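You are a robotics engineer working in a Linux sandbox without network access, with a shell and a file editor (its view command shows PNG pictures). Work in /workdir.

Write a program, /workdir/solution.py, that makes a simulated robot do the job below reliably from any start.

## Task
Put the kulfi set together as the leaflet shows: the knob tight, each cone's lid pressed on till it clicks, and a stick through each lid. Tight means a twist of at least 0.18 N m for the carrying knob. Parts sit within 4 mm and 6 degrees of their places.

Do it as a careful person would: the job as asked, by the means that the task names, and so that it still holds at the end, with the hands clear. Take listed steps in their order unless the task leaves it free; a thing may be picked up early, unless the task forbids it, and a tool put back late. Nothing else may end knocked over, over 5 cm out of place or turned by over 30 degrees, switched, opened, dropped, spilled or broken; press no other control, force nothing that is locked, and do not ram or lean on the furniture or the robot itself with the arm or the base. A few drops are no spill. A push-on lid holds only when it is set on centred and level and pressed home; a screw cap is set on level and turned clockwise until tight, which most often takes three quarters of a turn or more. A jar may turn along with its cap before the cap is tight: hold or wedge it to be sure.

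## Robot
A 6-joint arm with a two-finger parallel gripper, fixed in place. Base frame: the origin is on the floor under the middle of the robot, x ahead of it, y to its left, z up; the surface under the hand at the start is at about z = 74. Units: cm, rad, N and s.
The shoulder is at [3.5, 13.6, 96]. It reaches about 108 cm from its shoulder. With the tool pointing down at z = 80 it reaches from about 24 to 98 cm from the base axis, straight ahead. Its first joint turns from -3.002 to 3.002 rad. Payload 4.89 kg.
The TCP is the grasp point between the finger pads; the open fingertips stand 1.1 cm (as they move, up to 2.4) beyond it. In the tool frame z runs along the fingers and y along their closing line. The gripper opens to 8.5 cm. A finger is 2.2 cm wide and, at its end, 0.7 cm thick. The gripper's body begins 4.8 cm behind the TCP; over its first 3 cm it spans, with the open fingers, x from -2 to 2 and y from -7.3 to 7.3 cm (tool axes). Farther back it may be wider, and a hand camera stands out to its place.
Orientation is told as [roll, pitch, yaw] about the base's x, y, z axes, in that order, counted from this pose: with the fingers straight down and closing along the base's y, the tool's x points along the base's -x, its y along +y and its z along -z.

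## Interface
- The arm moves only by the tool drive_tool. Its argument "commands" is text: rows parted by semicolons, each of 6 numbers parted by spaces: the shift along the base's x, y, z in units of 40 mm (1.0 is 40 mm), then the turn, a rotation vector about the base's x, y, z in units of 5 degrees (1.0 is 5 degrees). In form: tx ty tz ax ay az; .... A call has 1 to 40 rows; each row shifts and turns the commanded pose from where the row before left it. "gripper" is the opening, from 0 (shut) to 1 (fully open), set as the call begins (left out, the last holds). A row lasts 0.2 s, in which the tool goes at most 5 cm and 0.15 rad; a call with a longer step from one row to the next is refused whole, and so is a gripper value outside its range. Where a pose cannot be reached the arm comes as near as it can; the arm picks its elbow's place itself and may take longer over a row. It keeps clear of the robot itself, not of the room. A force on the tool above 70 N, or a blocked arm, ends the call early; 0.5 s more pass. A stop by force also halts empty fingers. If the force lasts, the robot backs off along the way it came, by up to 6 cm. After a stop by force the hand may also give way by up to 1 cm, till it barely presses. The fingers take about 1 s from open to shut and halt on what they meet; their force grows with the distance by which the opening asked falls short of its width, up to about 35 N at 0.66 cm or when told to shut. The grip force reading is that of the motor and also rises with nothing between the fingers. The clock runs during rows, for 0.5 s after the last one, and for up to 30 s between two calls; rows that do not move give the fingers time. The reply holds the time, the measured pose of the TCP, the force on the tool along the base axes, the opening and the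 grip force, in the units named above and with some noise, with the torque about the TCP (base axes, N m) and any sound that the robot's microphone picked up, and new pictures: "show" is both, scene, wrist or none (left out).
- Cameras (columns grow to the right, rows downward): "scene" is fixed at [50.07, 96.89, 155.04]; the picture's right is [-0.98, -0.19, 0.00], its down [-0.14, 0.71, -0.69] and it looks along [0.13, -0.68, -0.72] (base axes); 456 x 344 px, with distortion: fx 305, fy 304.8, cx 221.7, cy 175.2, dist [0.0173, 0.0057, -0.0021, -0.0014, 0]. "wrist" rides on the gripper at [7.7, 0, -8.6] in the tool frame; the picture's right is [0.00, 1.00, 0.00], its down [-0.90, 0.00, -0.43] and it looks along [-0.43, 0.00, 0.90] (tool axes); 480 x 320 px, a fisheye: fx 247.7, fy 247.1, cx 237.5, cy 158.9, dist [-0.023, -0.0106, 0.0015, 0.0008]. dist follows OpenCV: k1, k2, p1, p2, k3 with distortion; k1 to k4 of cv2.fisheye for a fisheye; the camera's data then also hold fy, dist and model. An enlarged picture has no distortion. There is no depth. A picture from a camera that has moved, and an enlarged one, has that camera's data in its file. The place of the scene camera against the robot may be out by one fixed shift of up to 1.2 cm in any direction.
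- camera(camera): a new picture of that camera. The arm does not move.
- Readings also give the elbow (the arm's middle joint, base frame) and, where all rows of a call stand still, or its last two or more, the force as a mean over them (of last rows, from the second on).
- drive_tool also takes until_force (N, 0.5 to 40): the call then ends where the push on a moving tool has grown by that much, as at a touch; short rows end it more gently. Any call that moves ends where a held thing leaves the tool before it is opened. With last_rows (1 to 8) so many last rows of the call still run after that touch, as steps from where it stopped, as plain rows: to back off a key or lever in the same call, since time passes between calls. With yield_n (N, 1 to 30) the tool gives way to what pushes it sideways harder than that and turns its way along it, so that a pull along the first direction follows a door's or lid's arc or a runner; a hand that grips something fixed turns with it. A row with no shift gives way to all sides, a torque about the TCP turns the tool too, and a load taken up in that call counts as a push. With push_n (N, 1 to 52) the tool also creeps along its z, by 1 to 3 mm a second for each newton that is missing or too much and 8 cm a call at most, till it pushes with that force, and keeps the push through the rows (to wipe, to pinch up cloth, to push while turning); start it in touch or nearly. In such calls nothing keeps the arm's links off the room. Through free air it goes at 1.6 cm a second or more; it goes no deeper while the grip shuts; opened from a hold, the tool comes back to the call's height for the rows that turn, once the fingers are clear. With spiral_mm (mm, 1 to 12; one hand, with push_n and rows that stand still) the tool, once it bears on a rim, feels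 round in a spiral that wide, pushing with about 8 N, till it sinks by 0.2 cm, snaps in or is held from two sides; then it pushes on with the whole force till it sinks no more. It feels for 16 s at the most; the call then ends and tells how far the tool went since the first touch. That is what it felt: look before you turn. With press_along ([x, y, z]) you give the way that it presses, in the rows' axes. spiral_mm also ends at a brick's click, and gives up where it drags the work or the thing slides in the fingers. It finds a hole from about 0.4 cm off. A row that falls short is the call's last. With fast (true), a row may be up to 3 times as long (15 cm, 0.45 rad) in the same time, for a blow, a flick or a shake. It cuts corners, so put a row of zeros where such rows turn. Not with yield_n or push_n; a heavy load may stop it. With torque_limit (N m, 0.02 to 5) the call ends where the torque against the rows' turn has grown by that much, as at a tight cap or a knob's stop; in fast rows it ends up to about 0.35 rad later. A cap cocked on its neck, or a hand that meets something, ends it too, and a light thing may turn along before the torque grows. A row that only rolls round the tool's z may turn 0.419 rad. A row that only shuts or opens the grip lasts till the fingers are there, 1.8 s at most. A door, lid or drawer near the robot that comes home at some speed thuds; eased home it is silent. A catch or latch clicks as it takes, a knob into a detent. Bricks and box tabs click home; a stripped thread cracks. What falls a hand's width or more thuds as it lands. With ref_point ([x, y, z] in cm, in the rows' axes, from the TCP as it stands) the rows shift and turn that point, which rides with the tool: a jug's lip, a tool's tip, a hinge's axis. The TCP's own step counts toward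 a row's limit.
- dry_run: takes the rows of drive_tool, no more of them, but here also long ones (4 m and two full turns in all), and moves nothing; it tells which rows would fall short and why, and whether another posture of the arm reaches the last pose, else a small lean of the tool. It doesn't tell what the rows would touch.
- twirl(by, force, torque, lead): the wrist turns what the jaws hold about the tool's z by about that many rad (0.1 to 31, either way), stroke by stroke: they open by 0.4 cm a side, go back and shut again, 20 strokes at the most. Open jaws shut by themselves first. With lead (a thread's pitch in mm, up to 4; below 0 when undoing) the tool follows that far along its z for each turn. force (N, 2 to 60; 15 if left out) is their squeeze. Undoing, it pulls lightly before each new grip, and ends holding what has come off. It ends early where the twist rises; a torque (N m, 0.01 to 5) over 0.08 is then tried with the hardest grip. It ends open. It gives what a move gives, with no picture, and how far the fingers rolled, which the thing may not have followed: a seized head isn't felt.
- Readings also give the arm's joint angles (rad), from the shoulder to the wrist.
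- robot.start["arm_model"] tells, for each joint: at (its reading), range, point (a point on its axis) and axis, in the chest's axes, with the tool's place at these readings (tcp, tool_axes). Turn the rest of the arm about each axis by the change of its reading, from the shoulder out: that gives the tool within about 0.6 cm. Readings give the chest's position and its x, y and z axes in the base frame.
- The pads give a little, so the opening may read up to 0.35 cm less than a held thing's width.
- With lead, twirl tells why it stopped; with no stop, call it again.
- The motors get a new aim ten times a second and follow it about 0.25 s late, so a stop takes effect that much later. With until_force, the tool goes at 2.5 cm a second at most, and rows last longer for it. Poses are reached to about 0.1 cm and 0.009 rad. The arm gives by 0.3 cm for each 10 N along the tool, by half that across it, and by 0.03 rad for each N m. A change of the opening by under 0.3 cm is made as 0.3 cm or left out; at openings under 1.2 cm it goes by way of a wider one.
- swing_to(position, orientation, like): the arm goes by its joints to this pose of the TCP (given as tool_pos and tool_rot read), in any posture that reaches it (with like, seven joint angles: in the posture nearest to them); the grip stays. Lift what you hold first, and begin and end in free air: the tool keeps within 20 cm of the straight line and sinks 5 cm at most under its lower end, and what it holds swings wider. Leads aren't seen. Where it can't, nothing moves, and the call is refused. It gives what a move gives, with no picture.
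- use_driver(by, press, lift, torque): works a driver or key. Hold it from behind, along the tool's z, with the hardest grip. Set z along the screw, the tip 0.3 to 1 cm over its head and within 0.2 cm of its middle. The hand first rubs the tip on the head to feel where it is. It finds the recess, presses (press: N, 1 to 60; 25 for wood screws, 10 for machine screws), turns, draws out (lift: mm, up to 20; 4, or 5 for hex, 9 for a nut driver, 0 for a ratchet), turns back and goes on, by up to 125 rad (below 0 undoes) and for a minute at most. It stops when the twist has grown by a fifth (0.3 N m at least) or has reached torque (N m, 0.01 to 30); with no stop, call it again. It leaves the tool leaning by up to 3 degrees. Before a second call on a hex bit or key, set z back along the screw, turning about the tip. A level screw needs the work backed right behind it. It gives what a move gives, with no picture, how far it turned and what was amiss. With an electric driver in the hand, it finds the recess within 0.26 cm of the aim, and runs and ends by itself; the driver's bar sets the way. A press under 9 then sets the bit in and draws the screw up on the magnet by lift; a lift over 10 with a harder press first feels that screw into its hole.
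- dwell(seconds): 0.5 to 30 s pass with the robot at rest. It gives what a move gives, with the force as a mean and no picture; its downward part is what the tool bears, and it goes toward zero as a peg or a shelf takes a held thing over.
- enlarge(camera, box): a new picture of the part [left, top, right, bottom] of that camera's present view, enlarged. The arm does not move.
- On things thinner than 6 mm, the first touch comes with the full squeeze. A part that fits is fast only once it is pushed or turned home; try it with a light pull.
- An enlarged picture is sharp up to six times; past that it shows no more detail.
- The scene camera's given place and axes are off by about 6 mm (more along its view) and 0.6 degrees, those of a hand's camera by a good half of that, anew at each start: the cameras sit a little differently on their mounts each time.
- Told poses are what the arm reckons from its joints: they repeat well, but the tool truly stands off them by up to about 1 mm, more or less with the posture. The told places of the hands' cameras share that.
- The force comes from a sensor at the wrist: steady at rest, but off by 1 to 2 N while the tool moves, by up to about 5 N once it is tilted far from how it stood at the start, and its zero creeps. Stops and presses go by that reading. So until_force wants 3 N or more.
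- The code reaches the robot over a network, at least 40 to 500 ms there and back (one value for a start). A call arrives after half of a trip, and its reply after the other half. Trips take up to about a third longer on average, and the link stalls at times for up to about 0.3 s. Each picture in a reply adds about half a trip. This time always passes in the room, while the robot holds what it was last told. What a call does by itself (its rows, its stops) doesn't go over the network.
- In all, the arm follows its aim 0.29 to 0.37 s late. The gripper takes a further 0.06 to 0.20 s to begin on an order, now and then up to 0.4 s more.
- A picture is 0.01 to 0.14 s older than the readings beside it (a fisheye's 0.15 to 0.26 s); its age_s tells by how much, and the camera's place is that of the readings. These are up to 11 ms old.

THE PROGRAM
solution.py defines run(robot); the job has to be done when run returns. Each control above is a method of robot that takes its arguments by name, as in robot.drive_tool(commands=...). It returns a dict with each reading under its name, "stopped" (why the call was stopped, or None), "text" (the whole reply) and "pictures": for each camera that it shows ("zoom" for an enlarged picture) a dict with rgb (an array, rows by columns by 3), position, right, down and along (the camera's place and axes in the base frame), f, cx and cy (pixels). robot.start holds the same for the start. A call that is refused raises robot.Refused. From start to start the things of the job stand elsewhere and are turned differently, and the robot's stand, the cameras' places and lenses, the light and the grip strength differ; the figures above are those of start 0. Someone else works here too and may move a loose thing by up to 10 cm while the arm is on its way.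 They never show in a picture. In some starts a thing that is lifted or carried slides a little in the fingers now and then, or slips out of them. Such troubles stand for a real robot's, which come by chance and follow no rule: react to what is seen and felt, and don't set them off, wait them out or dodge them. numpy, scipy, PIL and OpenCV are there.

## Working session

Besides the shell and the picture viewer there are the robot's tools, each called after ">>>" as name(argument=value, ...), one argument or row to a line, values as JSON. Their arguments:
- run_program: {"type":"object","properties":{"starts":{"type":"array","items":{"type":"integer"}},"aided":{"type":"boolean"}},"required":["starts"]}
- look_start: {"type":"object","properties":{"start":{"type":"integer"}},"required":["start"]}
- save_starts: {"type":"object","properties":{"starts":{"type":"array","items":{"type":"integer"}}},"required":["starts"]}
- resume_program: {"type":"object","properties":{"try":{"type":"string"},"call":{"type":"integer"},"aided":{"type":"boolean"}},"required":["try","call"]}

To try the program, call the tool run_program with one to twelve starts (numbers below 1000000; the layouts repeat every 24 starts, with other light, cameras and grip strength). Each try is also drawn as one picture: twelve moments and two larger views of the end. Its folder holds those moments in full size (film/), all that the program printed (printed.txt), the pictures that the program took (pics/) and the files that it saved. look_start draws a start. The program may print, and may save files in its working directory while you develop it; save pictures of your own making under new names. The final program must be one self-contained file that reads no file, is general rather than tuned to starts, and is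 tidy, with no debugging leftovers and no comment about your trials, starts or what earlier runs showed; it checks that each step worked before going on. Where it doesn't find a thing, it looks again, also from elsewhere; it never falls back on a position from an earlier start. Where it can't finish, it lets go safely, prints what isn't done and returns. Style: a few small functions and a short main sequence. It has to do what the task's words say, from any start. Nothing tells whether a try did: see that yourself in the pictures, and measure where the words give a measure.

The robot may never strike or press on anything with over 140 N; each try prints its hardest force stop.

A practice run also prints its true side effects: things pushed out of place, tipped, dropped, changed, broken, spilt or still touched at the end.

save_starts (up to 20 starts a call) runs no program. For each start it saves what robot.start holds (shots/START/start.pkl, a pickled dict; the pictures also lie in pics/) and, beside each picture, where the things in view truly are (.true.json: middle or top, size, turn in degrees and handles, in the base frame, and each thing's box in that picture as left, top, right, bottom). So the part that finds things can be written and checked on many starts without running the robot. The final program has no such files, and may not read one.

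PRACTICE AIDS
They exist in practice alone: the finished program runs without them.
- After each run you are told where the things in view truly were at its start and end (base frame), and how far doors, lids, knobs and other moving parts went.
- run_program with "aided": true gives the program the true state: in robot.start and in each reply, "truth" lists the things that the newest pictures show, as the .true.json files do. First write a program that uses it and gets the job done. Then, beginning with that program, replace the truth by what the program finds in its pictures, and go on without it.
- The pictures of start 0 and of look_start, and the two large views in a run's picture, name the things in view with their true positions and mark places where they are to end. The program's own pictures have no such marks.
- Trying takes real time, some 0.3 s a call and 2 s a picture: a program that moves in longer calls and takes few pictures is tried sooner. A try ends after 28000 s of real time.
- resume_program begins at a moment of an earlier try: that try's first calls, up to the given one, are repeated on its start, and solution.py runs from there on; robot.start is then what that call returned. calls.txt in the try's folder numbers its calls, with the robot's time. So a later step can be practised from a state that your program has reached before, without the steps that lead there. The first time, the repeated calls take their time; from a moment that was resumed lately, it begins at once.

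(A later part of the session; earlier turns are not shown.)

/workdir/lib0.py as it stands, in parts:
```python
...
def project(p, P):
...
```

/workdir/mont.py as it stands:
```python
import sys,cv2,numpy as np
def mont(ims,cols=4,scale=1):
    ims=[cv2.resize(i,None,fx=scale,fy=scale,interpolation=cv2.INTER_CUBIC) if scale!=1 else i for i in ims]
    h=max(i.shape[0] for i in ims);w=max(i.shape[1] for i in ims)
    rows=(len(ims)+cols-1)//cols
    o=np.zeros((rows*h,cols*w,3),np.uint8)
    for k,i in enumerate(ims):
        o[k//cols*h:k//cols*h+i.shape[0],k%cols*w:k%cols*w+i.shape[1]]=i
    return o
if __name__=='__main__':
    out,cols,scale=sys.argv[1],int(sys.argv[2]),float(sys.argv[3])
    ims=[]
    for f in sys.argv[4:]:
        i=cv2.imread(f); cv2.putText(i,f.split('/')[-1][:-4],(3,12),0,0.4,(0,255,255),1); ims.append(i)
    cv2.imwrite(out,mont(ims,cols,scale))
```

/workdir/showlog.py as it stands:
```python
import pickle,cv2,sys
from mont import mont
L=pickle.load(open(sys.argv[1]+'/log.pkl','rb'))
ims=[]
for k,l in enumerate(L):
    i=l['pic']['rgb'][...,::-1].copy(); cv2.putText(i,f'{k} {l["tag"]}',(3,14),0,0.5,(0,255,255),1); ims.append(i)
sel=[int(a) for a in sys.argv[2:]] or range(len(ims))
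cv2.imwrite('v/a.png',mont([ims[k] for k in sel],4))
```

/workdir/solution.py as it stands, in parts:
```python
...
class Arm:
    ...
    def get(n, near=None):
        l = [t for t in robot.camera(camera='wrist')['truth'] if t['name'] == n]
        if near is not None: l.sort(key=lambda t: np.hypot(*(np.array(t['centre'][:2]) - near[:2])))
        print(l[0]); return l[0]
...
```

View /workdir/start0/pics/000_scene.png

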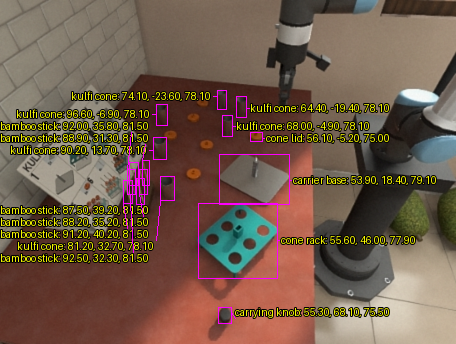

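```bash
cd /workdir && ls runs/010_start1 runs/010_start1/film && cat runs/010_start1/calls.txt | cut -c1-220 | tail -45 && python3 - <<'E'
import pickle,cv2
from mont import mont
L=pickle.load(open('runs/006_start24/log.pkl','rb'))
print(L['log'][0].keys())
ims=[l['pic']['rgb'][...,::-1].copy() for l in L['log']]
cv2.imwrite('v/a.png',mont(ims,3))
print(L['start']['arm_model'])
print({k:v for k,v in L['log'][0]['pic'].items() if k!='rgb'})
E
```

```text
runs/010_start1:
calls.txt
film
film.png
log.pkl
pics
printed.txt
solution.py

runs/010_start1/film:
00_258s.png
01_259s.png
02_290s.png
03_307s.png
04_325s.png
05_343s.png
06_381s.png
07_402s.png
08_426s.png
09_450s.png
10_502s.png
11_504s.png
140 423.2 s drive_tool
141 425.9 s drive_tool
142 427.7 s drive_tool
143 429.3 s drive_tool
144 430.9 s drive_tool
145 432.4 s drive_tool
146 434.1 s drive_tool
147 435.7 s drive_tool
148 437.3 s drive_tool
149 438.8 s drive_tool
150 440.5 s drive_tool
151 441.9 s drive_tool
152 442.0 s enlarge
153 442.2 s camera
154 442.4 s camera
155 444.6 s drive_tool
156 447.3 s drive_tool
157 450.1 s drive_tool
158 452.0 s drive_tool
159 454.6 s drive_tool
160 456.2 s drive_tool
161 458.6 s drive_tool
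162 461.4 s drive_tool
163 463.0 s drive_tool
164 466.0 s drive_tool
165 468.6 s drive_tool
166 471.4 s drive_tool
167 473.4 s drive_tool
168 476.4 s drive_tool
169 477.5 s drive_tool
170 485.5 s drive_tool
171 487.7 s drive_tool
172 489.3 s drive_tool
173 490.9 s drive_tool
174 492.5 s drive_tool
175 494.1 s drive_tool
176 495.8 s drive_tool
177 497.3 s drive_tool
178 498.9 s drive_tool
179 500.5 s drive_tool
180 502.1 s drive_tool
181 503.7 s drive_tool
182 503.8 s enlarge
183 504.0 s camera
184 504.2 s camera
dict_keys(['pic', 'truth', 'tool_pos', 'tool_rot', 'q'])
{'at': [-0.14888, 0.04084, 0.0, 1.59296, 1.63398, 1.57045, -0.14905], 'range': [[-2.96706, 2.96706], [-1.65806, 1.95477], [0.0, 0.0], [0.03491, 2.86234], [-1.15192, 4.76475], [-2.96706, 2.96706], [-3.05433, 3.05433]], 'point': [[6.0, 0.0, 0.0], [8.05, 13.65, 0.0], [8.05, 13.65, 0.0], [7.82, 0.43, 42.46], [46.51, -5.37, 40.0], [48.39, 7.19, 40.0], [58.29, 5.72, 30.0]], 'axis': [[0.0, 0.0, 1.0], [0.1483, 0.9889, 0.0], [0.0, 0.0, 0.0], [0.1483, 0.9889, 0.0], [-0.1483, -0.9889, 0.0], [-0.9889, 0.1483, -0.0001], [0.0002, 0.0004, -1.0]], 'slides': [False, False, False, False, False, False, False], 'tcp': [58.29, 5.72, 15.79], 'tool_axes': [[-1.0, -0.0003, -0.0002], [-0.0003, 1.0, 0.0004], [0.0002, 0.0004, -1.0]]}
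{'position': array([ 43.02,  -9.35, 116.64]), 'right': array([0.2431, 0.97  , 0.0021]), 'down': array([ 0.8736, -0.2199,  0.4343]), 'along': array([ 0.4217, -0.1037, -0.9007]), 'f': 247.7, 'cx': 237.5, 'cy': 158.9, 'fy': 247.1, 'dist': array([-0.023 , -0.0106,  0.0015,  0.0008]), 'model': 'fisheye', 'age_s': 0.2}
```

View /workdir/v/a.png

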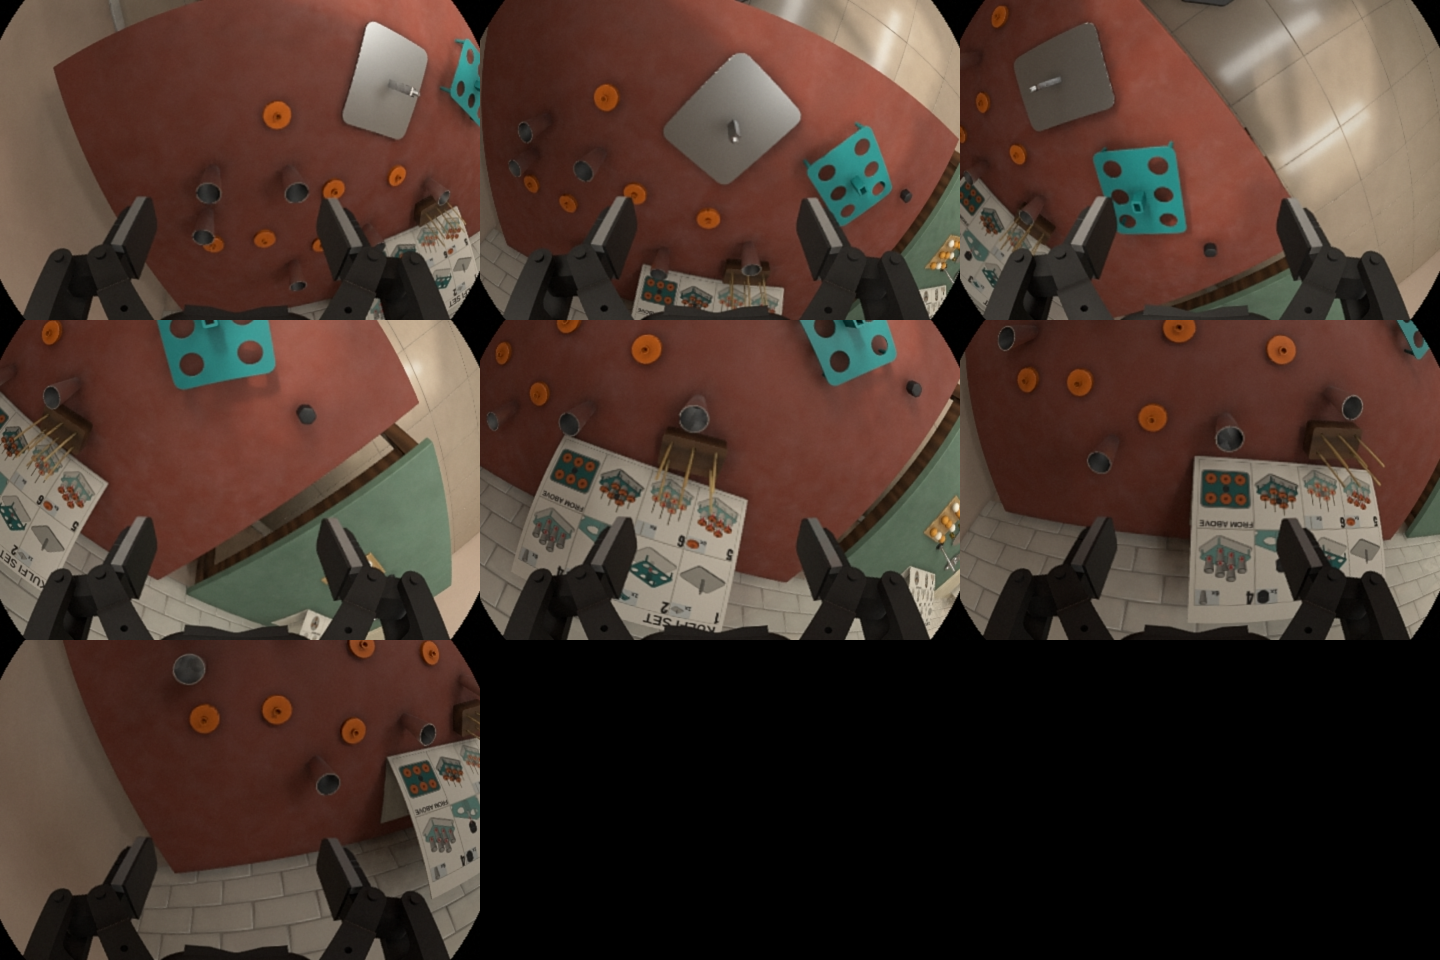

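```bash
cd /workdir && tail -42 runs/010_start1/printed.txt | cut -c1-220; python3 mont.py v/a.png 2 1.0 runs/010_start1/film/08_426s.png runs/010_start1/film/09_450s.png runs/010_start1/film/10_502s.png runs/010_start1/film/11_504s.png; python3 -c "
import json;print(open('shots/0/pics/000_scene.true.json').read()[:1500])" 2>/dev/null || ls shots/0 shots/0/pics
```

```text
 [58.16, 34.27, 86.02] [-0.7, -1.0, 11.0] 2.12 None 
 [58.2, 34.27, 86.0] [-0.9, -0.7, 17.4] 2.12 None 
 [58.2, 34.28, 85.98] [-1.0, -0.7, 21.4] 2.16 None 
 [58.17, 34.28, 85.89] [-1.5, -1.3, 24.1] 2.16 snap 
{'name': 'cone lid', 'centre': [58.1, 34.3, 83.4], 'size': [5.2, 5.2, 2.0], 'yaw': 148.0, 'tilt': 0, 'foot_top_z': [82.4, 84.4]}
{'name': 'kulfi cone', 'centre': [58.1, 34.3, 79.1], 'size': [4.3, 4.3, 8.2], 'yaw': -4.0, 'tilt': 0, 'foot_top_z': [75.0, 83.2]}
(0.15, 0) [58.64, 21.93, 86.47] [0.2, -0.4, 0.3] 1.36 None stopped in row 14: the force on the tool changed by as much as was ask
open [58.63, 21.94, 86.47] [-0.3, -0.4, 0.2] 2.08 None 
 [58.62, 21.92, 86.27] [-0.2, -0.4, 0.0] 2.08 None 
 [58.61, 21.92, 86.04] [0.2, -0.1, 2.8] 2.08 None 
 [58.64, 21.93, 86.02] [-0.3, 0.2, 7.4] 2.08 None 
 [58.71, 21.95, 86.02] [-0.9, 0.0, 11.6] 2.08 None 
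 [58.7, 21.94, 86.0] [-0.6, 0.1, 16.7] 2.08 None 
 [58.73, 21.94, 85.99] [-0.9, -0.3, 20.8] 2.12 None 
 [58.75, 21.93, 85.9] [-2.0, -0.3, 26.0] 2.16 snap 
{'name': 'cone lid', 'centre': [58.5, 21.9, 83.4], 'size': [5.2, 5.2, 2.0], 'yaw': 110.0, 'tilt': 0, 'foot_top_z': [82.4, 84.4]}
{'name': 'kulfi cone', 'centre': [58.5, 21.9, 79.1], 'size': [4.3, 4.3, 8.2], 'yaw': 26.0, 'tilt': 0, 'foot_top_z': [75.0, 83.2]}
(0, 0.25) [67.24, 22.47, 86.84] [-0.5, -0.7, 0.4] 1.44 None stopped in row 10: the force on the tool changed by as much as was ask
open [67.24, 22.47, 86.87] [-0.3, -0.2, 0.6] 2.12 None 
 [67.25, 22.5, 86.58] [-0.3, -0.4, -0.2] 2.12 None 
 [67.27, 22.47, 86.4] [-0.1, -0.1, -0.3] 2.12 None 
 [67.25, 22.48, 86.11] [-0.4, -0.3, -0.1] 2.12 None 
 [67.28, 22.48, 86.03] [-0.6, 0.1, 2.3] 2.12 None 
 [67.31, 22.49, 86.01] [-1.1, -0.6, 7.7] 2.12 None 
 [67.31, 22.51, 85.99] [-1.2, -1.2, 12.0] 2.12 None 
 [67.29, 22.49, 85.98] [-0.9, -0.5, 16.0] 2.12 None 
 [67.31, 22.49, 85.86] [-3.0, -1.8, 19.8] 2.2 snap 
{'name': 'cone lid', 'centre': [67.3, 22.3, 83.4], 'size': [5.2, 5.2, 2.0], 'yaw': 106.0, 'tilt': 0, 'foot_top_z': [82.4, 84.4]}
{'name': 'kulfi cone', 'centre': [67.3, 22.3, 79.1], 'size': [4.3, 4.3, 8.2], 'yaw': -104.0, 'tilt': 0, 'foot_top_z': [75.0, 83.2]}
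(0.35, 0) [67.18, 34.62, 84.01] [-0.4, -0.2, 0.0] 1.33 None 
open [67.18, 34.62, 84.01] [-0.7, -0.5, -0.1] 2.04 None 
 [67.19, 34.64, 83.72] [-0.3, -0.5, 0.2] 2.04 None 
 [67.18, 34.64, 83.53] [-0.4, 0.1, 0.1] 2.04 None 
 [67.18, 34.64, 83.28] [-0.3, 0.0, 0.3] 2.04 None 
 [67.19, 34.64, 83.09] [-0.1, 0.1, -0.4] 2.04 None 
 [67.18, 34.62, 82.79] [-0.3, -0.1, 0.7] 2.04 None 
 [67.18, 34.63, 82.78] [-1.3, -0.4, 4.2] 2.04 None 
 [67.18, 34.63, 82.78] [-3.0, -1.1, 10.6] 2.04 None 
 [67.18, 34.64, 82.77] [-4.3, -1.3, 15.0] 2.08 None 
 [67.18, 34.65, 82.77] [-5.1, -1.5, 19.0] 2.12 None 
{'name': 'cone lid', 'centre': [67.1, 34.6, 80.3], 'size': [5.2, 5.2, 2.0], 'yaw': -21.0, 'tilt': 0, 'foot_top_z': [79.3, 81.3]}
{'name': 'kulfi cone', 'centre': [58.1, 34.3, 79.1], 'size': [4.3, 4.3, 8.2], 'yaw': -4.0, 'tilt': 0, 'foot_top_z': [75.0, 83.2]}
{"time_s": 0.0, "things": [{"name": "carrier base", "centre": [53.9, 18.4, 79.1], "size": [20.8, 16.8, 10.3], "yaw": -26.0, "tilt": 0, "foot_top_z": [74.0, 84.3], "box": [219, 154, 289, 204]}, {"name": "cone rack", "centre": [55.6, 46.0, 77.9], "size": [19.6, 15.6, 7.9], "yaw": 57.0, "tilt": 0, "foot_top_z": [74.0, 81.9], "box": [198, 203, 277, 278]}, {"name": "kulfi cone", "centre": [90.2, 13.7, 78.1], "size": [4.3, 4.3, 8.2], "yaw": 38.0, "tilt": 0, "foot_top_z": [74.0, 82.2], "box": [153, 137, 166, 159]}, {"name": "bamboo stick", "centre": [87.5, 39.2, 81.5], "size": [0.4, 0.4, 14.0], "yaw": -80.0, "tilt": 2, "foot_top_z": [74.5, 88.5], "box": [136, 178, 144, 204]}, {"name": "kulfi cone", "centre": [96.6, -6.9, 78.1], "size": [4.3, 4.3, 8.2], "yaw": 161.0, "tilt": 0, "foot_top_z": [74.0, 82.2], "box": [156, 104, 167, 125]}, {"name": "bamboo stick", "centre": [88.2, 35.2, 81.5], "size": [0.4, 0.4, 14.0], "yaw": -80.0, "tilt": 2, "foot_top_z":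 [74.5, 88.5], "box": [139, 169, 147, 194]}, {"name": "kulfi cone", "centre": [68.0, -4.9, 78.1], "size": [4.3, 4.3, 8.2], "yaw": -83.0, "tilt": 0, "foot_top_z": [74.0, 82.2], "box": [222, 115, 232, 136]}, {"name": "bamboo stick", "centre": [88.9, 31.3, 81.5], "size": [0.4, 0.4, 14.0], "yaw": -80.0, "tilt": 2, "foot_top_z": [74.5, 88.5], "box": [142, 160, 149, 185]}, {"name": "kulfi cone", "centre": [64.4, -19.4, 78.1], "size": [4.3, 4.3, 8.2], "yaw": -141.0, "tilt": 0, "foot_top_z": [74.0, 82.2], "box": [236, 96, 246, 117]}, {"name": "
```

View /workdir/v/a.png

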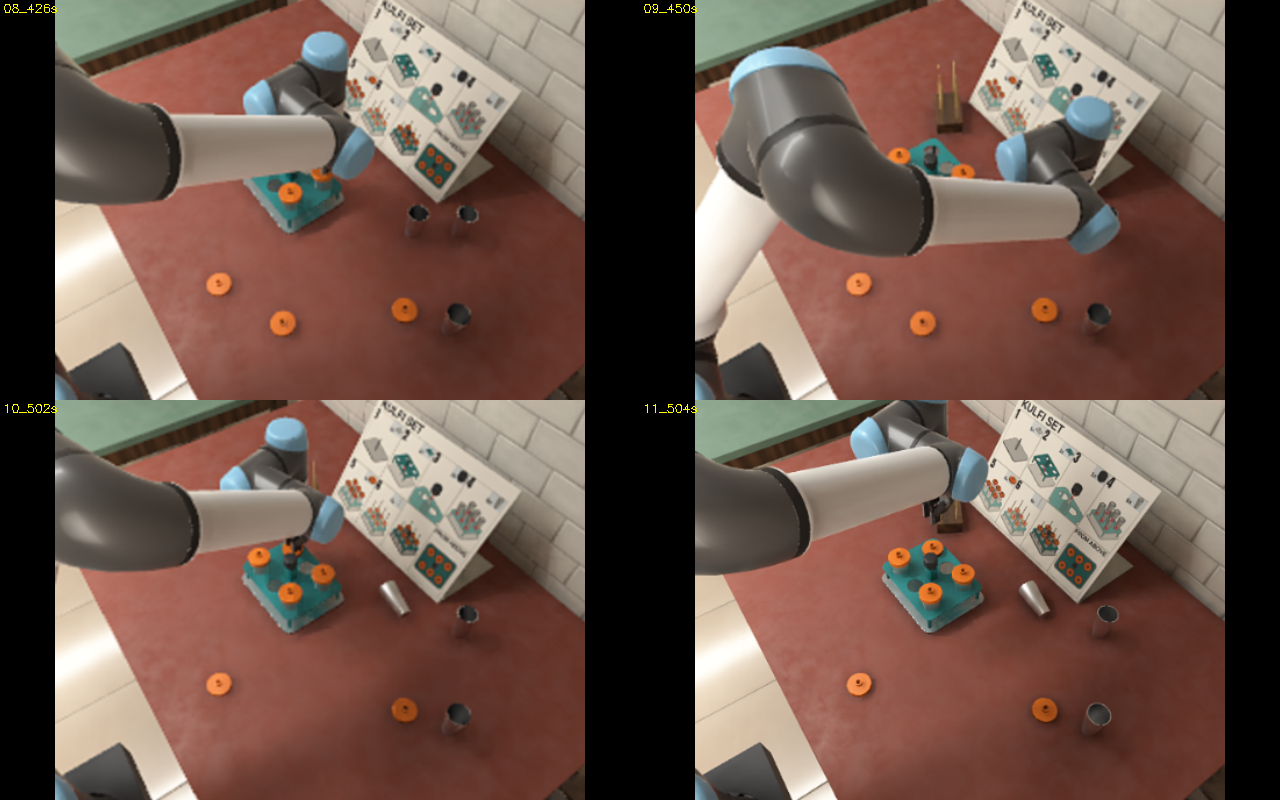

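```bash
cd /workdir && sed -n '52,66p;96,106p;124,134p' runs/010_start1/calls.txt | tr '\n' ';'; cat > e6.py <<'E'
def run(robot):
    def txt(r, t=''): print(t, r['tool_pos'], r['ft_force'], r['width'], r['gripper_force'], r.get('heard'), (r['stopped'] or '')[:100])
    txt(robot.start, 'start'); print(robot.start['text'])
    robot.start = robot.drive_tool(commands='0 0 0 0 0 0', show='both')
    txt(robot.start)
    print([t for t in robot.start['truth'] if 'kulfi' in t['name']])
E
cat lib0.py e6.py > solution.py
```

```text
52 257.8 s drive_tool;53 258.0 s enlarge;54 259.1 s drive_tool;55 261.5 s drive_tool;56 264.1 s drive_tool;57 266.7 s drive_tool;58 268.7 s drive_tool;59 271.1 s drive_tool;60 272.7 s drive_tool;61 274.6 s drive_tool;62 276.4 s drive_tool;63 278.0 s drive_tool;64 279.8 s drive_tool;65 282.4 s drive_tool;66 284.9 s drive_tool;96 343.0 s camera;97 343.2 s camera;98 345.2 s drive_tool;99 347.8 s drive_tool;100 350.5 s drive_tool;101 352.5 s drive_tool;102 354.4 s drive_tool;103 356.0 s drive_tool;104 358.0 s drive_tool;105 359.8 s drive_tool;106 361.3 s drive_tool;124 391.0 s camera;125 391.2 s camera;126 393.5 s drive_tool;127 396.1 s drive_tool;128 398.4 s drive_tool;129 400.4 s drive_tool;130 402.2 s drive_tool;131 403.8 s drive_tool;132 405.7 s drive_tool;133 407.5 s drive_tool;134 409.1 s drive_tool;
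```

>>> resume_program(
  try="runs/010_start1",
  call=159,
  aided=true,
)

```text
start 1: the program ran to its end; ended at 456 s after 1 calls; force stops 0; side effects: none; picture: runs/011_start1/film.png
truly, at the start (base frame, cm): carrier base middle [62.7, 28.2, 79.1], turned -88.0 degrees; cone rack middle [56.8, 57.6, 77.9], turned -3.0 degrees; kulfi cone middle [71.5, 10.7, 78.1], turned -5.0 degrees; bamboo stick middle [79.5, 50.5, 81.5], turned -119.0 degrees; kulfi cone middle [78.3, 3.1, 78.1], turned -171.0 degrees; bamboo stick middle [77.5, 47.0, 81.5], turned -119.0 degrees; kulfi cone middle [86.7, -2.9, 78.1], turned 33.0 degrees; bamboo stick middle [75.6, 43.5, 81.5], turned -119.0 degrees; kulfi cone middle [77.4, 30.4, 78.1], turned 27.0 degrees; bamboo stick middle [83.0, 49.0, 81.5], turned -119.0 degrees; kulfi cone middle [83.0, 19.5, 78.1], turned -100.0 degrees; bamboo stick middle [80.8, 45.2, 81.5], turned -119.0 degrees; kulfi cone middle [69.6, -17.8, 78.1], turned -33.0 degrees; bamboo stick middle [79.1, 42.0, 81.5], turned -119.0 degrees; carrying knob middle [49.3, 43.2, 75.5], turned -167.0 degrees; cone lid middle [54.9, -13.2, 75.0], turned 99.0 degrees
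truly, at the end (base frame, cm): carrier base middle [62.7, 28.3, 79.1], turned -88.0 degrees; cone rack middle [62.6, 28.2, 78.9], turned -88.0 degrees; kulfi cone middle [58.1, 34.3, 79.1], turned -4.0 degrees; bamboo stick middle [79.5, 50.5, 81.5], turned -119.0 degrees; kulfi cone middle [80.1, 11.3, 75.8], turned 176.0 degrees; bamboo stick middle [77.5, 47.0, 81.5], turned -119.0 degrees; kulfi cone middle [86.7, -2.9, 78.1], turned 33.0 degrees; bamboo stick middle [75.6, 43.5, 81.5], turned -119.0 degrees; kulfi cone middle [58.5, 21.9, 79.1], turned 26.0 degrees; bamboo stick middle [83.0, 49.0, 81.5], turned -119.0 degrees; kulfi cone middle [67.3, 22.3, 79.1], turned -104.0 degrees; bamboo stick middle [80.8, 45.2, 81.5], turned -119.0 degrees; kulfi cone middle [69.6, -17.8, 78.1], turned -33.0 degrees; bamboo stick middle [79.1, 42.0, 81.5], turned -119.0 degrees; carrying knob middle [62.7, 28.2, 84.4], turned 179.0 degrees; cone lid middle [67.3, 22.3, 83.4], turned 106.0 degrees
start [66.84, 34.66, 96.06] [0.1, -1.1, -0.6] 0.0 23.2 None 
time_s: 454.6
tool_pos: [66.84, 34.66, 96.06]
tool_rot: [-0.002, 0.0, 0.033]
ft_force: [0.1, -1.1, -0.6]
torque: [0.17, 0.02, 0.01]
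width: 0.0
gripper_force: 23.2
joint angles: [0.326, 0.532, 0.0, 1.36, 1.89, 1.573, 0.293]
elbow: [26.19, 7.6, 132.6]
joints allow a turn about the tool's z of: [2.618, -3.316]
chest position: [0.01, 0.01, 96.0]
chest axes: [[1.0, 0.0001, 0.0], [-0.0001, 1.0, 0.0], [0.0, 0.0, 1.0]]
 [66.84, 34.66, 96.06] [-0.2, -1.2, -0.6] 0.0 23.0 None 
[{'name': 'kulfi cone', 'centre': [58.1, 34.3, 79.1], 'size': [4.3, 4.3, 8.2], 'yaw': -4.0, 'tilt': 0, 'foot_top_z': [75.0, 83.2]}, {'name': 'kulfi cone', 'centre': [80.1, 11.3, 75.8], 'size': [4.3, 4.3, 8.2], 'yaw': 176.0, 'tilt': 84, 'foot_top_z': [72.5, 79.0]}, {'name': 'kulfi cone', 'centre': [86.7, -2.9, 78.1], 'size': [4.3, 4.3, 8.2], 'yaw': 33.0, 'tilt': 0, 'foot_top_z': [74.0, 82.2]}, {'name': 'kulfi cone', 'centre': [58.5, 21.9, 79.1], 'size': [4.3, 4.3, 8.2], 'yaw': 26.0, 'tilt': 0, 'foot_top_z': [75.0, 83.2]}, {'name': 'kulfi cone', 'centre': [67.3, 22.3, 79.1], 'size': [4.3, 4.3, 8.2], 'yaw': -104.0, 'tilt': 0, 'foot_top_z': [75.0, 83.2]}, {'name': 'kulfi cone', 'centre': [69.6, -17.8, 78.1], 'size': [4.3, 4.3, 8.2], 'yaw': -33.0, 'tilt': 0, 'foot_top_z': [74.0, 82.2]}]
```

>>> resume_program(
  try="runs/010_start1",
  call=155,
  aided=true,
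)

```text
start 1: the program ran to its end; ended at 446 s after 1 calls; force stops 0; side effects: none; picture: runs/012_start1/film.png
truly, at the start (base frame, cm): carrier base middle [62.7, 28.2, 79.1], turned -88.0 degrees; cone rack middle [56.8, 57.6, 77.9], turned -3.0 degrees; kulfi cone middle [71.5, 10.7, 78.1], turned -5.0 degrees; bamboo stick middle [79.5, 50.5, 81.5], turned -119.0 degrees; kulfi cone middle [78.3, 3.1, 78.1], turned -171.0 degrees; bamboo stick middle [77.5, 47.0, 81.5], turned -119.0 degrees; kulfi cone middle [86.7, -2.9, 78.1], turned 33.0 degrees; bamboo stick middle [75.6, 43.5, 81.5], turned -119.0 degrees; kulfi cone middle [77.4, 30.4, 78.1], turned 27.0 degrees; bamboo stick middle [83.0, 49.0, 81.5], turned -119.0 degrees; kulfi cone middle [83.0, 19.5, 78.1], turned -100.0 degrees; bamboo stick middle [80.8, 45.2, 81.5], turned -119.0 degrees; kulfi cone middle [69.6, -17.8, 78.1], turned -33.0 degrees; bamboo stick middle [79.1, 42.0, 81.5], turned -119.0 degrees; carrying knob middle [49.3, 43.2, 75.5], turned -167.0 degrees; cone lid middle [54.9, -13.2, 75.0], turned 99.0 degrees
truly, at the end (base frame, cm): carrier base middle [62.7, 28.3, 79.1], turned -88.0 degrees; cone rack middle [62.6, 28.2, 78.9], turned -88.0 degrees; kulfi cone middle [58.1, 34.3, 79.1], turned -4.0 degrees; bamboo stick middle [79.5, 50.5, 81.5], turned -119.0 degrees; kulfi cone middle [78.3, 3.1, 78.1], turned -171.0 degrees; bamboo stick middle [77.5, 47.0, 81.5], turned -119.0 degrees; kulfi cone middle [86.7, -2.9, 78.1], turned 33.0 degrees; bamboo stick middle [75.6, 43.5, 81.5], turned -119.0 degrees; kulfi cone middle [58.5, 21.9, 79.1], turned 26.0 degrees; bamboo stick middle [83.0, 49.0, 81.5], turned -119.0 degrees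; kulfi cone middle [67.3, 22.3, 79.1], turned -104.0 degrees; bamboo stick middle [80.8, 45.2, 81.5], turned -119.0 degrees; kulfi cone middle [69.6, -17.8, 78.1], turned -33.0 degrees; bamboo stick middle [79.1, 42.0, 81.5], turned -119.0 degrees; carrying knob middle [62.7, 28.2, 84.4], turned 179.0 degrees; cone lid middle [67.3, 22.3, 83.4], turned 106.0 degrees
start [78.25, 3.09, 96.05] [-0.8, -0.5, -0.1] 6.01 0.0 None 
time_s: 444.6
tool_pos: [78.25, 3.09, 96.05]
tool_rot: [-0.002, 0.002, 0.033]
ft_force: [-0.8, -0.5, -0.1]
torque: [0.07, -0.07, 0.0]
width: 6.01
gripper_force: 0.0
joint angles: [-0.143, 0.586, 0.0, 1.274, 1.859, 1.573, -0.176]
elbow: [29.39, -2.7, 131.4]
joints allow a turn about the tool's z of: [3.142, -2.793]
chest position: [0.01, 0.01, 96.0]
chest axes: [[1.0, -0.0001, 0.0], [0.0001, 1.0, 0.0], [0.0, 0.0, 1.0]]
 [78.24, 3.13, 96.06] [-0.6, -0.4, -0.3] 6.01 0.0 None 
[{'name': 'kulfi cone', 'centre': [58.1, 34.3, 79.1], 'size': [4.3, 4.3, 8.2], 'yaw': -4.0, 'tilt': 0, 'foot_top_z': [75.0, 83.2]}, {'name': 'kulfi cone', 'centre': [78.3, 3.1, 78.1], 'size': [4.3, 4.3, 8.2], 'yaw': -171.0, 'tilt': 0, 'foot_top_z': [74.0, 82.2]}, {'name': 'kulfi cone', 'centre': [86.7, -2.9, 78.1], 'size': [4.3, 4.3, 8.2], 'yaw': 33.0, 'tilt': 0, 'foot_top_z': [74.0, 82.2]}, {'name': 'kulfi cone', 'centre': [58.5, 21.9, 79.1], 'size': [4.3, 4.3, 8.2], 'yaw': 26.0, 'tilt': 0, 'foot_top_z': [75.0, 83.2]}, {'name': 'kulfi cone', 'centre': [67.3, 22.3, 79.1], 'size': [4.3, 4.3, 8.2], 'yaw': -104.0, 'tilt': 0, 'foot_top_z': [75.0, 83.2]}, {'name': 'kulfi cone', 'centre': [69.6, -17.8, 78.1], 'size': [4.3, 4.3, 8.2], 'yaw': -33.0, 'tilt': 0, 'foot_top_z': [74.0, 82.2]}]
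```

>>> resume_program(
  try="runs/010_start1",
  call=158,
  aided=true,
)

```text
start 1: the program ran to its end; ended at 453 s after 1 calls; force stops 0; side effects: none; picture: runs/013_start1/film.png
truly, at the start (base frame, cm): carrier base middle [62.7, 28.2, 79.1], turned -88.0 degrees; cone rack middle [56.8, 57.6, 77.9], turned -3.0 degrees; kulfi cone middle [71.5, 10.7, 78.1], turned -5.0 degrees; bamboo stick middle [79.5, 50.5, 81.5], turned -119.0 degrees; kulfi cone middle [78.3, 3.1, 78.1], turned -171.0 degrees; bamboo stick middle [77.5, 47.0, 81.5], turned -119.0 degrees; kulfi cone middle [86.7, -2.9, 78.1], turned 33.0 degrees; bamboo stick middle [75.6, 43.5, 81.5], turned -119.0 degrees; kulfi cone middle [77.4, 30.4, 78.1], turned 27.0 degrees; bamboo stick middle [83.0, 49.0, 81.5], turned -119.0 degrees; kulfi cone middle [83.0, 19.5, 78.1], turned -100.0 degrees; bamboo stick middle [80.8, 45.2, 81.5], turned -119.0 degrees; kulfi cone middle [69.6, -17.8, 78.1], turned -33.0 degrees; bamboo stick middle [79.1, 42.0, 81.5], turned -119.0 degrees; carrying knob middle [49.3, 43.2, 75.5], turned -167.0 degrees; cone lid middle [54.9, -13.2, 75.0], turned 99.0 degrees
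truly, at the end (base frame, cm): carrier base middle [62.7, 28.3, 79.1], turned -88.0 degrees; cone rack middle [62.6, 28.2, 78.9], turned -88.0 degrees; kulfi cone middle [58.1, 34.3, 79.1], turned -4.0 degrees; bamboo stick middle [79.5, 50.5, 81.5], turned -119.0 degrees; kulfi cone middle [80.1, 11.3, 75.8], turned 176.0 degrees; bamboo stick middle [77.5, 47.0, 81.5], turned -119.0 degrees; kulfi cone middle [86.7, -2.9, 78.1], turned 33.0 degrees; bamboo stick middle [75.6, 43.5, 81.5], turned -119.0 degrees; kulfi cone middle [58.5, 21.9, 79.1], turned 26.0 degrees; bamboo stick middle [83.0, 49.0, 81.5], turned -119.0 degrees; kulfi cone middle [67.3, 22.3, 79.1], turned -104.0 degrees; bamboo stick middle [80.8, 45.2, 81.5], turned -119.0 degrees; kulfi cone middle [69.6, -17.8, 78.1], turned -33.0 degrees; bamboo stick middle [79.1, 42.0, 81.5], turned -119.0 degrees; carrying knob middle [62.7, 28.2, 84.4], turned 179.0 degrees; cone lid middle [67.3, 22.3, 83.4], turned 106.0 degrees
start [78.28, 3.11, 96.05] [0.0, -0.4, -1.0] 0.0 23.2 None 
time_s: 452.0
tool_pos: [78.28, 3.11, 96.05]
tool_rot: [-0.002, 0.0, 0.033]
ft_force: [0.0, -0.4, -1.0]
torque: [0.05, 0.02, 0.0]
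width: 0.0
gripper_force: 23.2
joint angles: [-0.143, 0.586, 0.0, 1.272, 1.859, 1.573, -0.175]
elbow: [29.39, -2.6, 131.4]
joints allow a turn about the tool's z of: [3.142, -2.793]
chest position: [0.01, 0.01, 96.0]
chest axes: [[1.0, 0.0, 0.0], [0.0, 1.0, 0.0], [0.0, 0.0, 1.0]]
 [78.29, 3.11, 96.04] [-0.2, -0.7, -1.0] 0.0 23.0 None 
[{'name': 'kulfi cone', 'centre': [58.1, 34.3, 79.1], 'size': [4.3, 4.3, 8.2], 'yaw': -4.0, 'tilt': 0, 'foot_top_z': [75.0, 83.2]}, {'name': 'kulfi cone', 'centre': [80.1, 11.3, 75.8], 'size': [4.3, 4.3, 8.2], 'yaw': 176.0, 'tilt': 84, 'foot_top_z': [72.5, 79.0]}, {'name': 'kulfi cone', 'centre': [86.7, -2.9, 78.1], 'size': [4.3, 4.3, 8.2], 'yaw': 33.0, 'tilt': 0, 'foot_top_z': [74.0, 82.2]}, {'name': 'kulfi cone', 'centre': [58.5, 21.9, 79.1], 'size': [4.3, 4.3, 8.2], 'yaw': 26.0, 'tilt': 0, 'foot_top_z': [75.0, 83.2]}, {'name': 'kulfi cone', 'centre': [67.3, 22.3, 79.1], 'size': [4.3, 4.3, 8.2], 'yaw': -104.0, 'tilt': 0, 'foot_top_z': [75.0, 83.2]}, {'name': 'kulfi cone', 'centre': [69.6, -17.8, 78.1], 'size': [4.3, 4.3, 8.2], 'yaw': -33.0, 'tilt': 0, 'foot_top_z': [74.0, 82.2]}]
```

>>> resume_program(
  try="runs/010_start1",
  call=156,
  aided=true,
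)

```text
start 1: the program ran to its end; ended at 448 s after 1 calls; force stops 0; side effects: none; picture: runs/014_start1/film.png
truly, at the start (base frame, cm): carrier base middle [62.7, 28.2, 79.1], turned -88.0 degrees; cone rack middle [56.8, 57.6, 77.9], turned -3.0 degrees; kulfi cone middle [71.5, 10.7, 78.1], turned -5.0 degrees; bamboo stick middle [79.5, 50.5, 81.5], turned -119.0 degrees; kulfi cone middle [78.3, 3.1, 78.1], turned -171.0 degrees; bamboo stick middle [77.5, 47.0, 81.5], turned -119.0 degrees; kulfi cone middle [86.7, -2.9, 78.1], turned 33.0 degrees; bamboo stick middle [75.6, 43.5, 81.5], turned -119.0 degrees; kulfi cone middle [77.4, 30.4, 78.1], turned 27.0 degrees; bamboo stick middle [83.0, 49.0, 81.5], turned -119.0 degrees; kulfi cone middle [83.0, 19.5, 78.1], turned -100.0 degrees; bamboo stick middle [80.8, 45.2, 81.5], turned -119.0 degrees; kulfi cone middle [69.6, -17.8, 78.1], turned -33.0 degrees; bamboo stick middle [79.1, 42.0, 81.5], turned -119.0 degrees; carrying knob middle [49.3, 43.2, 75.5], turned -167.0 degrees; cone lid middle [54.9, -13.2, 75.0], turned 99.0 degrees
truly, at the end (base frame, cm): carrier base middle [62.7, 28.3, 79.1], turned -88.0 degrees; cone rack middle [62.6, 28.2, 78.9], turned -88.0 degrees; bamboo stick middle [79.5, 50.5, 81.5], turned -119.0 degrees; kulfi cone middle [80.1, 11.3, 75.8], turned 176.0 degrees; bamboo stick middle [77.5, 47.0, 81.5], turned -119.0 degrees; kulfi cone middle [86.7, -2.9, 78.1], turned 33.0 degrees; bamboo stick middle [75.6, 43.5, 81.5], turned -119.0 degrees; kulfi cone middle [58.5, 21.9, 79.1], turned 26.0 degrees; bamboo stick middle [83.0, 49.0, 81.5], turned -119.0 degrees; kulfi cone middle [67.3, 22.3, 79.1], turned -104.0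 degrees; bamboo stick middle [80.8, 45.2, 81.5], turned -119.0 degrees; kulfi cone middle [69.6, -17.8, 78.1], turned -33.0 degrees; bamboo stick middle [79.1, 42.0, 81.5], turned -119.0 degrees; carrying knob middle [62.7, 28.2, 84.4], turned 179.0 degrees; cone lid middle [67.3, 22.3, 83.4], turned 106.0 degrees; cone lid middle [43.3, 1.2, 75.0], turned -18.0 degrees
start [78.3, 3.11, 81.85] [-0.3, -1.3, 0.0] 6.01 0.0 None 
time_s: 447.3
tool_pos: [78.3, 3.11, 81.85]
tool_rot: [-0.002, 0.0, 0.033]
ft_force: [-0.3, -1.3, 0.0]
torque: [0.2, -0.04, 0.04]
width: 6.01
gripper_force: 0.0
joint angles: [-0.143, 0.731, 0.0, 1.422, 2.154, 1.573, -0.175]
elbow: [34.19, -3.3, 127.6]
joints allow a turn about the tool's z of: [3.142, -2.793]
chest position: [0.01, 0.01, 96.0]
chest axes: [[1.0, 0.0, 0.0], [0.0, 1.0, 0.0], [0.0, 0.0, 1.0]]
 [78.29, 3.11, 81.86] [-0.7, -1.0, -0.4] 6.01 0.0 None 
[{'name': 'kulfi cone', 'centre': [80.1, 11.3, 75.8], 'size': [4.3, 4.3, 8.2], 'yaw': 176.0, 'tilt': 84, 'foot_top_z': [72.5, 79.0]}, {'name': 'kulfi cone', 'centre': [86.7, -2.9, 78.1], 'size': [4.3, 4.3, 8.2], 'yaw': 33.0, 'tilt': 0, 'foot_top_z': [74.0, 82.2]}, {'name': 'kulfi cone', 'centre': [58.5, 21.9, 79.1], 'size': [4.3, 4.3, 8.2], 'yaw': 26.0, 'tilt': 0, 'foot_top_z': [75.0, 83.2]}, {'name': 'kulfi cone', 'centre': [67.3, 22.3, 79.1], 'size': [4.3, 4.3, 8.2], 'yaw': -104.0, 'tilt': 0, 'foot_top_z': [75.0, 83.2]}, {'name': 'kulfi cone', 'centre': [69.6, -17.8, 78.1], 'size': [4.3, 4.3, 8.2], 'yaw': -33.0, 'tilt': 0, 'foot_top_z': [74.0, 82.2]}]
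```

```bash
cd /workdir && cat > e6.py <<'E'
def run(robot):
    for k in range(8):
        r = robot.drive_tool(commands='0 0 -0.444 0 0 0', show='wrist')
        print(r['time_s'], r['tool_pos'], r['ft_force'], r.get('heard'), [(t['centre'], t['tilt']) for t in r['truth'] if 'kulfi' in t['name'] and abs(t['centre'][1]-5)<9 and t['centre'][0]<85])
E
cat lib0.py e6.py > solution.py
```

```text
(no output)
```

>>> resume_program(
  try="runs/010_start1",
  call=155,
  aided=true,
)

```text
start 1: the program ran to its end; ended at 453 s after 8 calls; force stops 0; side effects: none; picture: runs/015_start1/film.png
truly, at the start (base frame, cm): carrier base middle [62.7, 28.2, 79.1], turned -88.0 degrees; cone rack middle [56.8, 57.6, 77.9], turned -3.0 degrees; kulfi cone middle [71.5, 10.7, 78.1], turned -5.0 degrees; bamboo stick middle [79.5, 50.5, 81.5], turned -119.0 degrees; kulfi cone middle [78.3, 3.1, 78.1], turned -171.0 degrees; bamboo stick middle [77.5, 47.0, 81.5], turned -119.0 degrees; kulfi cone middle [86.7, -2.9, 78.1], turned 33.0 degrees; bamboo stick middle [75.6, 43.5, 81.5], turned -119.0 degrees; kulfi cone middle [77.4, 30.4, 78.1], turned 27.0 degrees; bamboo stick middle [83.0, 49.0, 81.5], turned -119.0 degrees; kulfi cone middle [83.0, 19.5, 78.1], turned -100.0 degrees; bamboo stick middle [80.8, 45.2, 81.5], turned -119.0 degrees; kulfi cone middle [69.6, -17.8, 78.1], turned -33.0 degrees; bamboo stick middle [79.1, 42.0, 81.5], turned -119.0 degrees; carrying knob middle [49.3, 43.2, 75.5], turned -167.0 degrees; cone lid middle [54.9, -13.2, 75.0], turned 99.0 degrees
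truly, at the end (base frame, cm): carrier base middle [62.7, 28.3, 79.1], turned -88.0 degrees; cone rack middle [62.6, 28.2, 78.9], turned -88.0 degrees; bamboo stick middle [79.5, 50.5, 81.5], turned -119.0 degrees; kulfi cone middle [80.1, 11.3, 75.8], turned 176.0 degrees; bamboo stick middle [77.5, 47.0, 81.5], turned -119.0 degrees; kulfi cone middle [86.7, -2.9, 78.1], turned 33.0 degrees; bamboo stick middle [75.6, 43.5, 81.5], turned -119.0 degrees; kulfi cone middle [58.5, 21.9, 79.1], turned 26.0 degrees; bamboo stick middle [83.0, 49.0, 81.5], turned -119.0 degrees; kulfi cone middle [67.3, 22.3, 79.1], turned -104.0 degrees; bamboo stick middle [80.8, 45.2, 81.5], turned -119.0 degrees; kulfi cone middle [69.6, -17.8, 78.1], turned -33.0 degrees; bamboo stick middle [79.1, 42.0, 81.5], turned -119.0 degrees; carrying knob middle [62.7, 28.2, 84.4], turned 179.0 degrees; cone lid middle [67.3, 22.3, 83.4], turned 106.0 degrees; cone lid middle [43.3, 1.2, 75.0], turned -18.0 degrees
445.7 [78.25, 3.12, 94.35] [-0.3, -0.5, -0.1] None [([78.3, 3.1, 78.1], 0)]
446.7 [78.24, 3.12, 92.53] [-0.8, -0.2, -0.2] None [([78.3, 3.1, 78.1], 0)]
447.8 [78.22, 3.14, 90.75] [-0.2, -0.3, -0.1] None [([78.3, 3.1, 78.1], 0)]
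448.8 [78.28, 3.12, 88.96] [-0.3, -0.1, -0.3] None [([78.3, 3.1, 78.1], 0)]
449.8 [78.27, 3.13, 87.17] [-0.2, 0.1, 0.0] None [([79.9, 9.6, 78.3], 27)]
450.9 [78.27, 3.13, 85.38] [-0.1, -0.1, -0.2] None [([80.1, 11.3, 75.8], 84)]
451.9 [78.29, 3.12, 83.68] [-0.1, -0.7, 0.1] None [([80.1, 11.3, 75.8], 84)]
453.0 [78.32, 3.11, 81.85] [-0.1, -0.6, -0.1] None [([80.1, 11.3, 75.8], 84)]
```

```bash
cd /workdir
cat > c1.py <<'E'
import pickle,numpy as np
from lib0 import project
np.set_printoptions(precision=2,suppress=True,linewidth=200)
for s in range(24,36):
    L=pickle.load(open(f'runs/006_start{s}/log.pkl','rb'))
    T={}
    for l in L['log']:
        for t in l['truth']: T[(t['name'],tuple(t['centre']))]=t
    tab=np.median(L['log'][0]['pic']['rgb'][40:190,120:360].reshape(-1,3),0)
    out={}
    def add(k,P):
        for l in L['log']:
            u=project(l['pic'],np.array(P,float))
            if 60<u[0]<420 and 5<u[1]<190: out.setdefault(k,[]).append(l['pic']['rgb'][int(u[1]+.5),int(u[0]+.5)])
    st=[]
    for (n,c),t in T.items():
        a=np.radians(t['yaw']); e=np.array([np.cos(a),np.sin(a),0])
        if n=='cone lid': add('lid',np.r_[c[:2],75.1]+1.7*e)
        if n=='kulfi cone': add('cone',np.r_[c[:2],82.2])
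        if n=='carrying knob': add('knob',np.r_[c[:2],77])
        if n=='cone rack': add('rack',np.r_[c[:2],78.2]+8*e)
        if n=='carrier base': add('base',np.r_[c[:2],75]+7*e)
        if n=='bamboo stick': st.append(c)
    add('block',np.r_[np.mean(st,0)[:2],77])
    def ch(c): c=np.log((np.array(c,float)+8)/(tab+8)); return np.array([c[1]-c[0],c[1]-c[2],c[1]])
    print(s,tab,sum(n=='cone lid' for n,_ in T),' '.join(f"{k}{ch(np.median(out[k],0))}" for k in ('lid','cone','knob','rack','base','block') if k in out))
E
python3 c1.py
```

```text
24 [91. 50. 40.] 1 lid[-0.15  0.87  0.37] cone[ 0.51 -0.16 -0.17] knob[ 0.52 -0.14  0.08] rack[ 1.33 -0.15  0.83] base[ 0.44 -0.08  0.49] block[ 0.25  0.04 -0.17]
25 [103.  60.  49.] 1 lid[-0.14  0.8   0.3 ] cone[ 0.51 -0.16 -0.13] knob[ 0.51 -0.13  0.06] rack[ 1.35 -0.12  0.74] base[ 0.46 -0.11  0.54] block[ 0.3   0.07 -0.26]
26 [90. 48. 39.] 1 lid[-0.17  0.84  0.27] cone[ 0.53 -0.14  0.02] knob[ 0.51 -0.16  0.04] rack[ 1.35 -0.14  0.84] base[ 0.52 -0.15  1.15] block[0.18 0.34 0.32]
27 [162.  91.  69.] 1 lid[-0.03  0.86  0.37] cone[ 0.51 -0.17  0.17] knob[ 0.5  -0.16 -0.1 ] rack[ 1.39 -0.18  0.76] base[ 0.46 -0.11  0.67] block[0.3  0.11 0.02]
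28 [147.  81.  65.] 1 lid[-0.05  0.71  0.39] cone[ 0.5  -0.15 -0.16] knob[ 0.52 -0.16  0.01] rack[ 1.22 -0.17  0.64] base[ 0.47 -0.11  0.62] block[ 0.26  0.19 -0.09]
29 [85. 45. 33.] 1 lid[-0.05  0.48  0.79] cone[ 0.47 -0.16 -0.1 ] knob[ 0.53 -0.14  0.06] rack[ 1.6  -0.17  1.23] base[ 0.42 -0.11  0.52] block[0.23 0.04 0.04]
30 [94. 51. 39.] 1 lid[-0.13  0.85  0.43] cone[ 0.51 -0.17 -0.03] knob[ 0.53 -0.14 -0.19] rack[ 1.28 -0.16  0.65] base[ 0.49 -0.13  0.76] block[0.3  0.06 0.02]
31 [110.  58.  44.] 1 lid[-0.13  0.89  0.49] cone[ 0.51 -0.15  0.19] knob[ 0.5  -0.14  0.24] rack[ 1.59 -0.13  1.22] base[ 0.44 -0.08  0.73] block[ 0.27  0.06 -0.1 ]
32 [140.  76.  62.] 1 lid[-0.09  0.7   0.34] cone[ 0.5  -0.12 -0.11] knob[ 0.5  -0.11 -0.34] rack[ 1.3  -0.14  0.66] base[ 0.44 -0.06  0.46] block[ 0.24  0.19 -0.17]
33 [100.  57.  47.] 1 lid[-0.16  0.84  0.23] cone[ 0.49 -0.14 -0.09] knob[ 0.5  -0.14  0.  ] base[ 0.44 -0.07  0.68] block[0.2  0.24 0.02]
34 [135.  71.  56.] 1 lid[-0.12  0.82  0.4 ] cone[ 0.53 -0.14 -0.09] knob[ 0.5  -0.14 -0.21] rack[ 1.25 -0.17  0.68] base[ 0.46 -0.11  0.65] block[0.34 0.13 0.24]
35 [125.  73.  60.] 1 lid[-0.15  0.82  0.09] cone[ 0.5  -0.13 -0.15] knob[ 0.5  -0.14 -0.34] rack[ 1.19 -0.15  0.57] base[ 0.45 -0.09  0.47] block[ 0.29  0.06 -0.28]
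```

```bash
cd /workdir && python3 - <<'E'
import pickle
for r in ('005','007','009','010'):
    try:
        L=pickle.load(open(f'runs/{r}_start1/log.pkl','rb')); print(r,[(i,l['tag']) for i,l in enumerate(L)])
    except Exception as e: print(r,e)
E
python3 showlog.py runs/009_start1; python3 -c "
import cv2;i=cv2.imread('v/a.png');cv2.imwrite('v/a.png',cv2.resize(i,None,fx=.7,fy=.7,interpolation=cv2.INTER_AREA))"
```

```text
005 [(0, 'lid'), (1, 'lid'), (2, 'lid'), (3, 'lid'), (4, 'lid'), (5, 'lid'), (6, 'lid'), (7, 'lid'), (8, 'base'), (9, 'base'), (10, 'base'), (11, 'post'), (12, 'post'), (13, 'post'), (14, 'post'), (15, 'post'), (16, 'rack'), (17, 'rack'), (18, 'rack'), (19, 'rack'), (20, 'rack'), (21, 'sleeve'), (22, 'sleeve'), (23, 'sleeve'), (24, 'knob'), (25, 'knob'), (26, 'knob'), (27, 'cone'), (28, 'cone'), (29, 'cone'), (30, 'sticks'), (31, 'sticks'), (32, 'sticks')]
007 [(0, 'scene'), (1, 'scene'), (2, 'scene'), (3, 'scene'), (4, 'scene'), (5, 'seated'), (6, 'knob held'), (7, 'scene'), (8, 'knob over'), (9, 'scene'), (10, 'scene'), (11, 'scene'), (12, 'scene'), (13, 'scene')]
009 [(0, 'scene'), (1, 'scene'), (2, 'scene'), (3, 'cone held'), (4, 'cone over'), (5, 'cone in'), (6, 'lid held'), (7, 'lid over'), (8, 'lid on'), (9, 'cone held'), (10, 'cone over'), (11, 'cone in'), (12, 'lid held'), (13, 'lid over'), (14, 'lid on'), (15, 'stick held'), (16, 'stick over'), (17, 'stick in'), (18, 'stick held'), (19, 'stick over'), (20, 'stick in')]
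010 [(0, 'lid on'), (1, 'lid on'), (2, 'lid on'), (3, 'lid on')]
```

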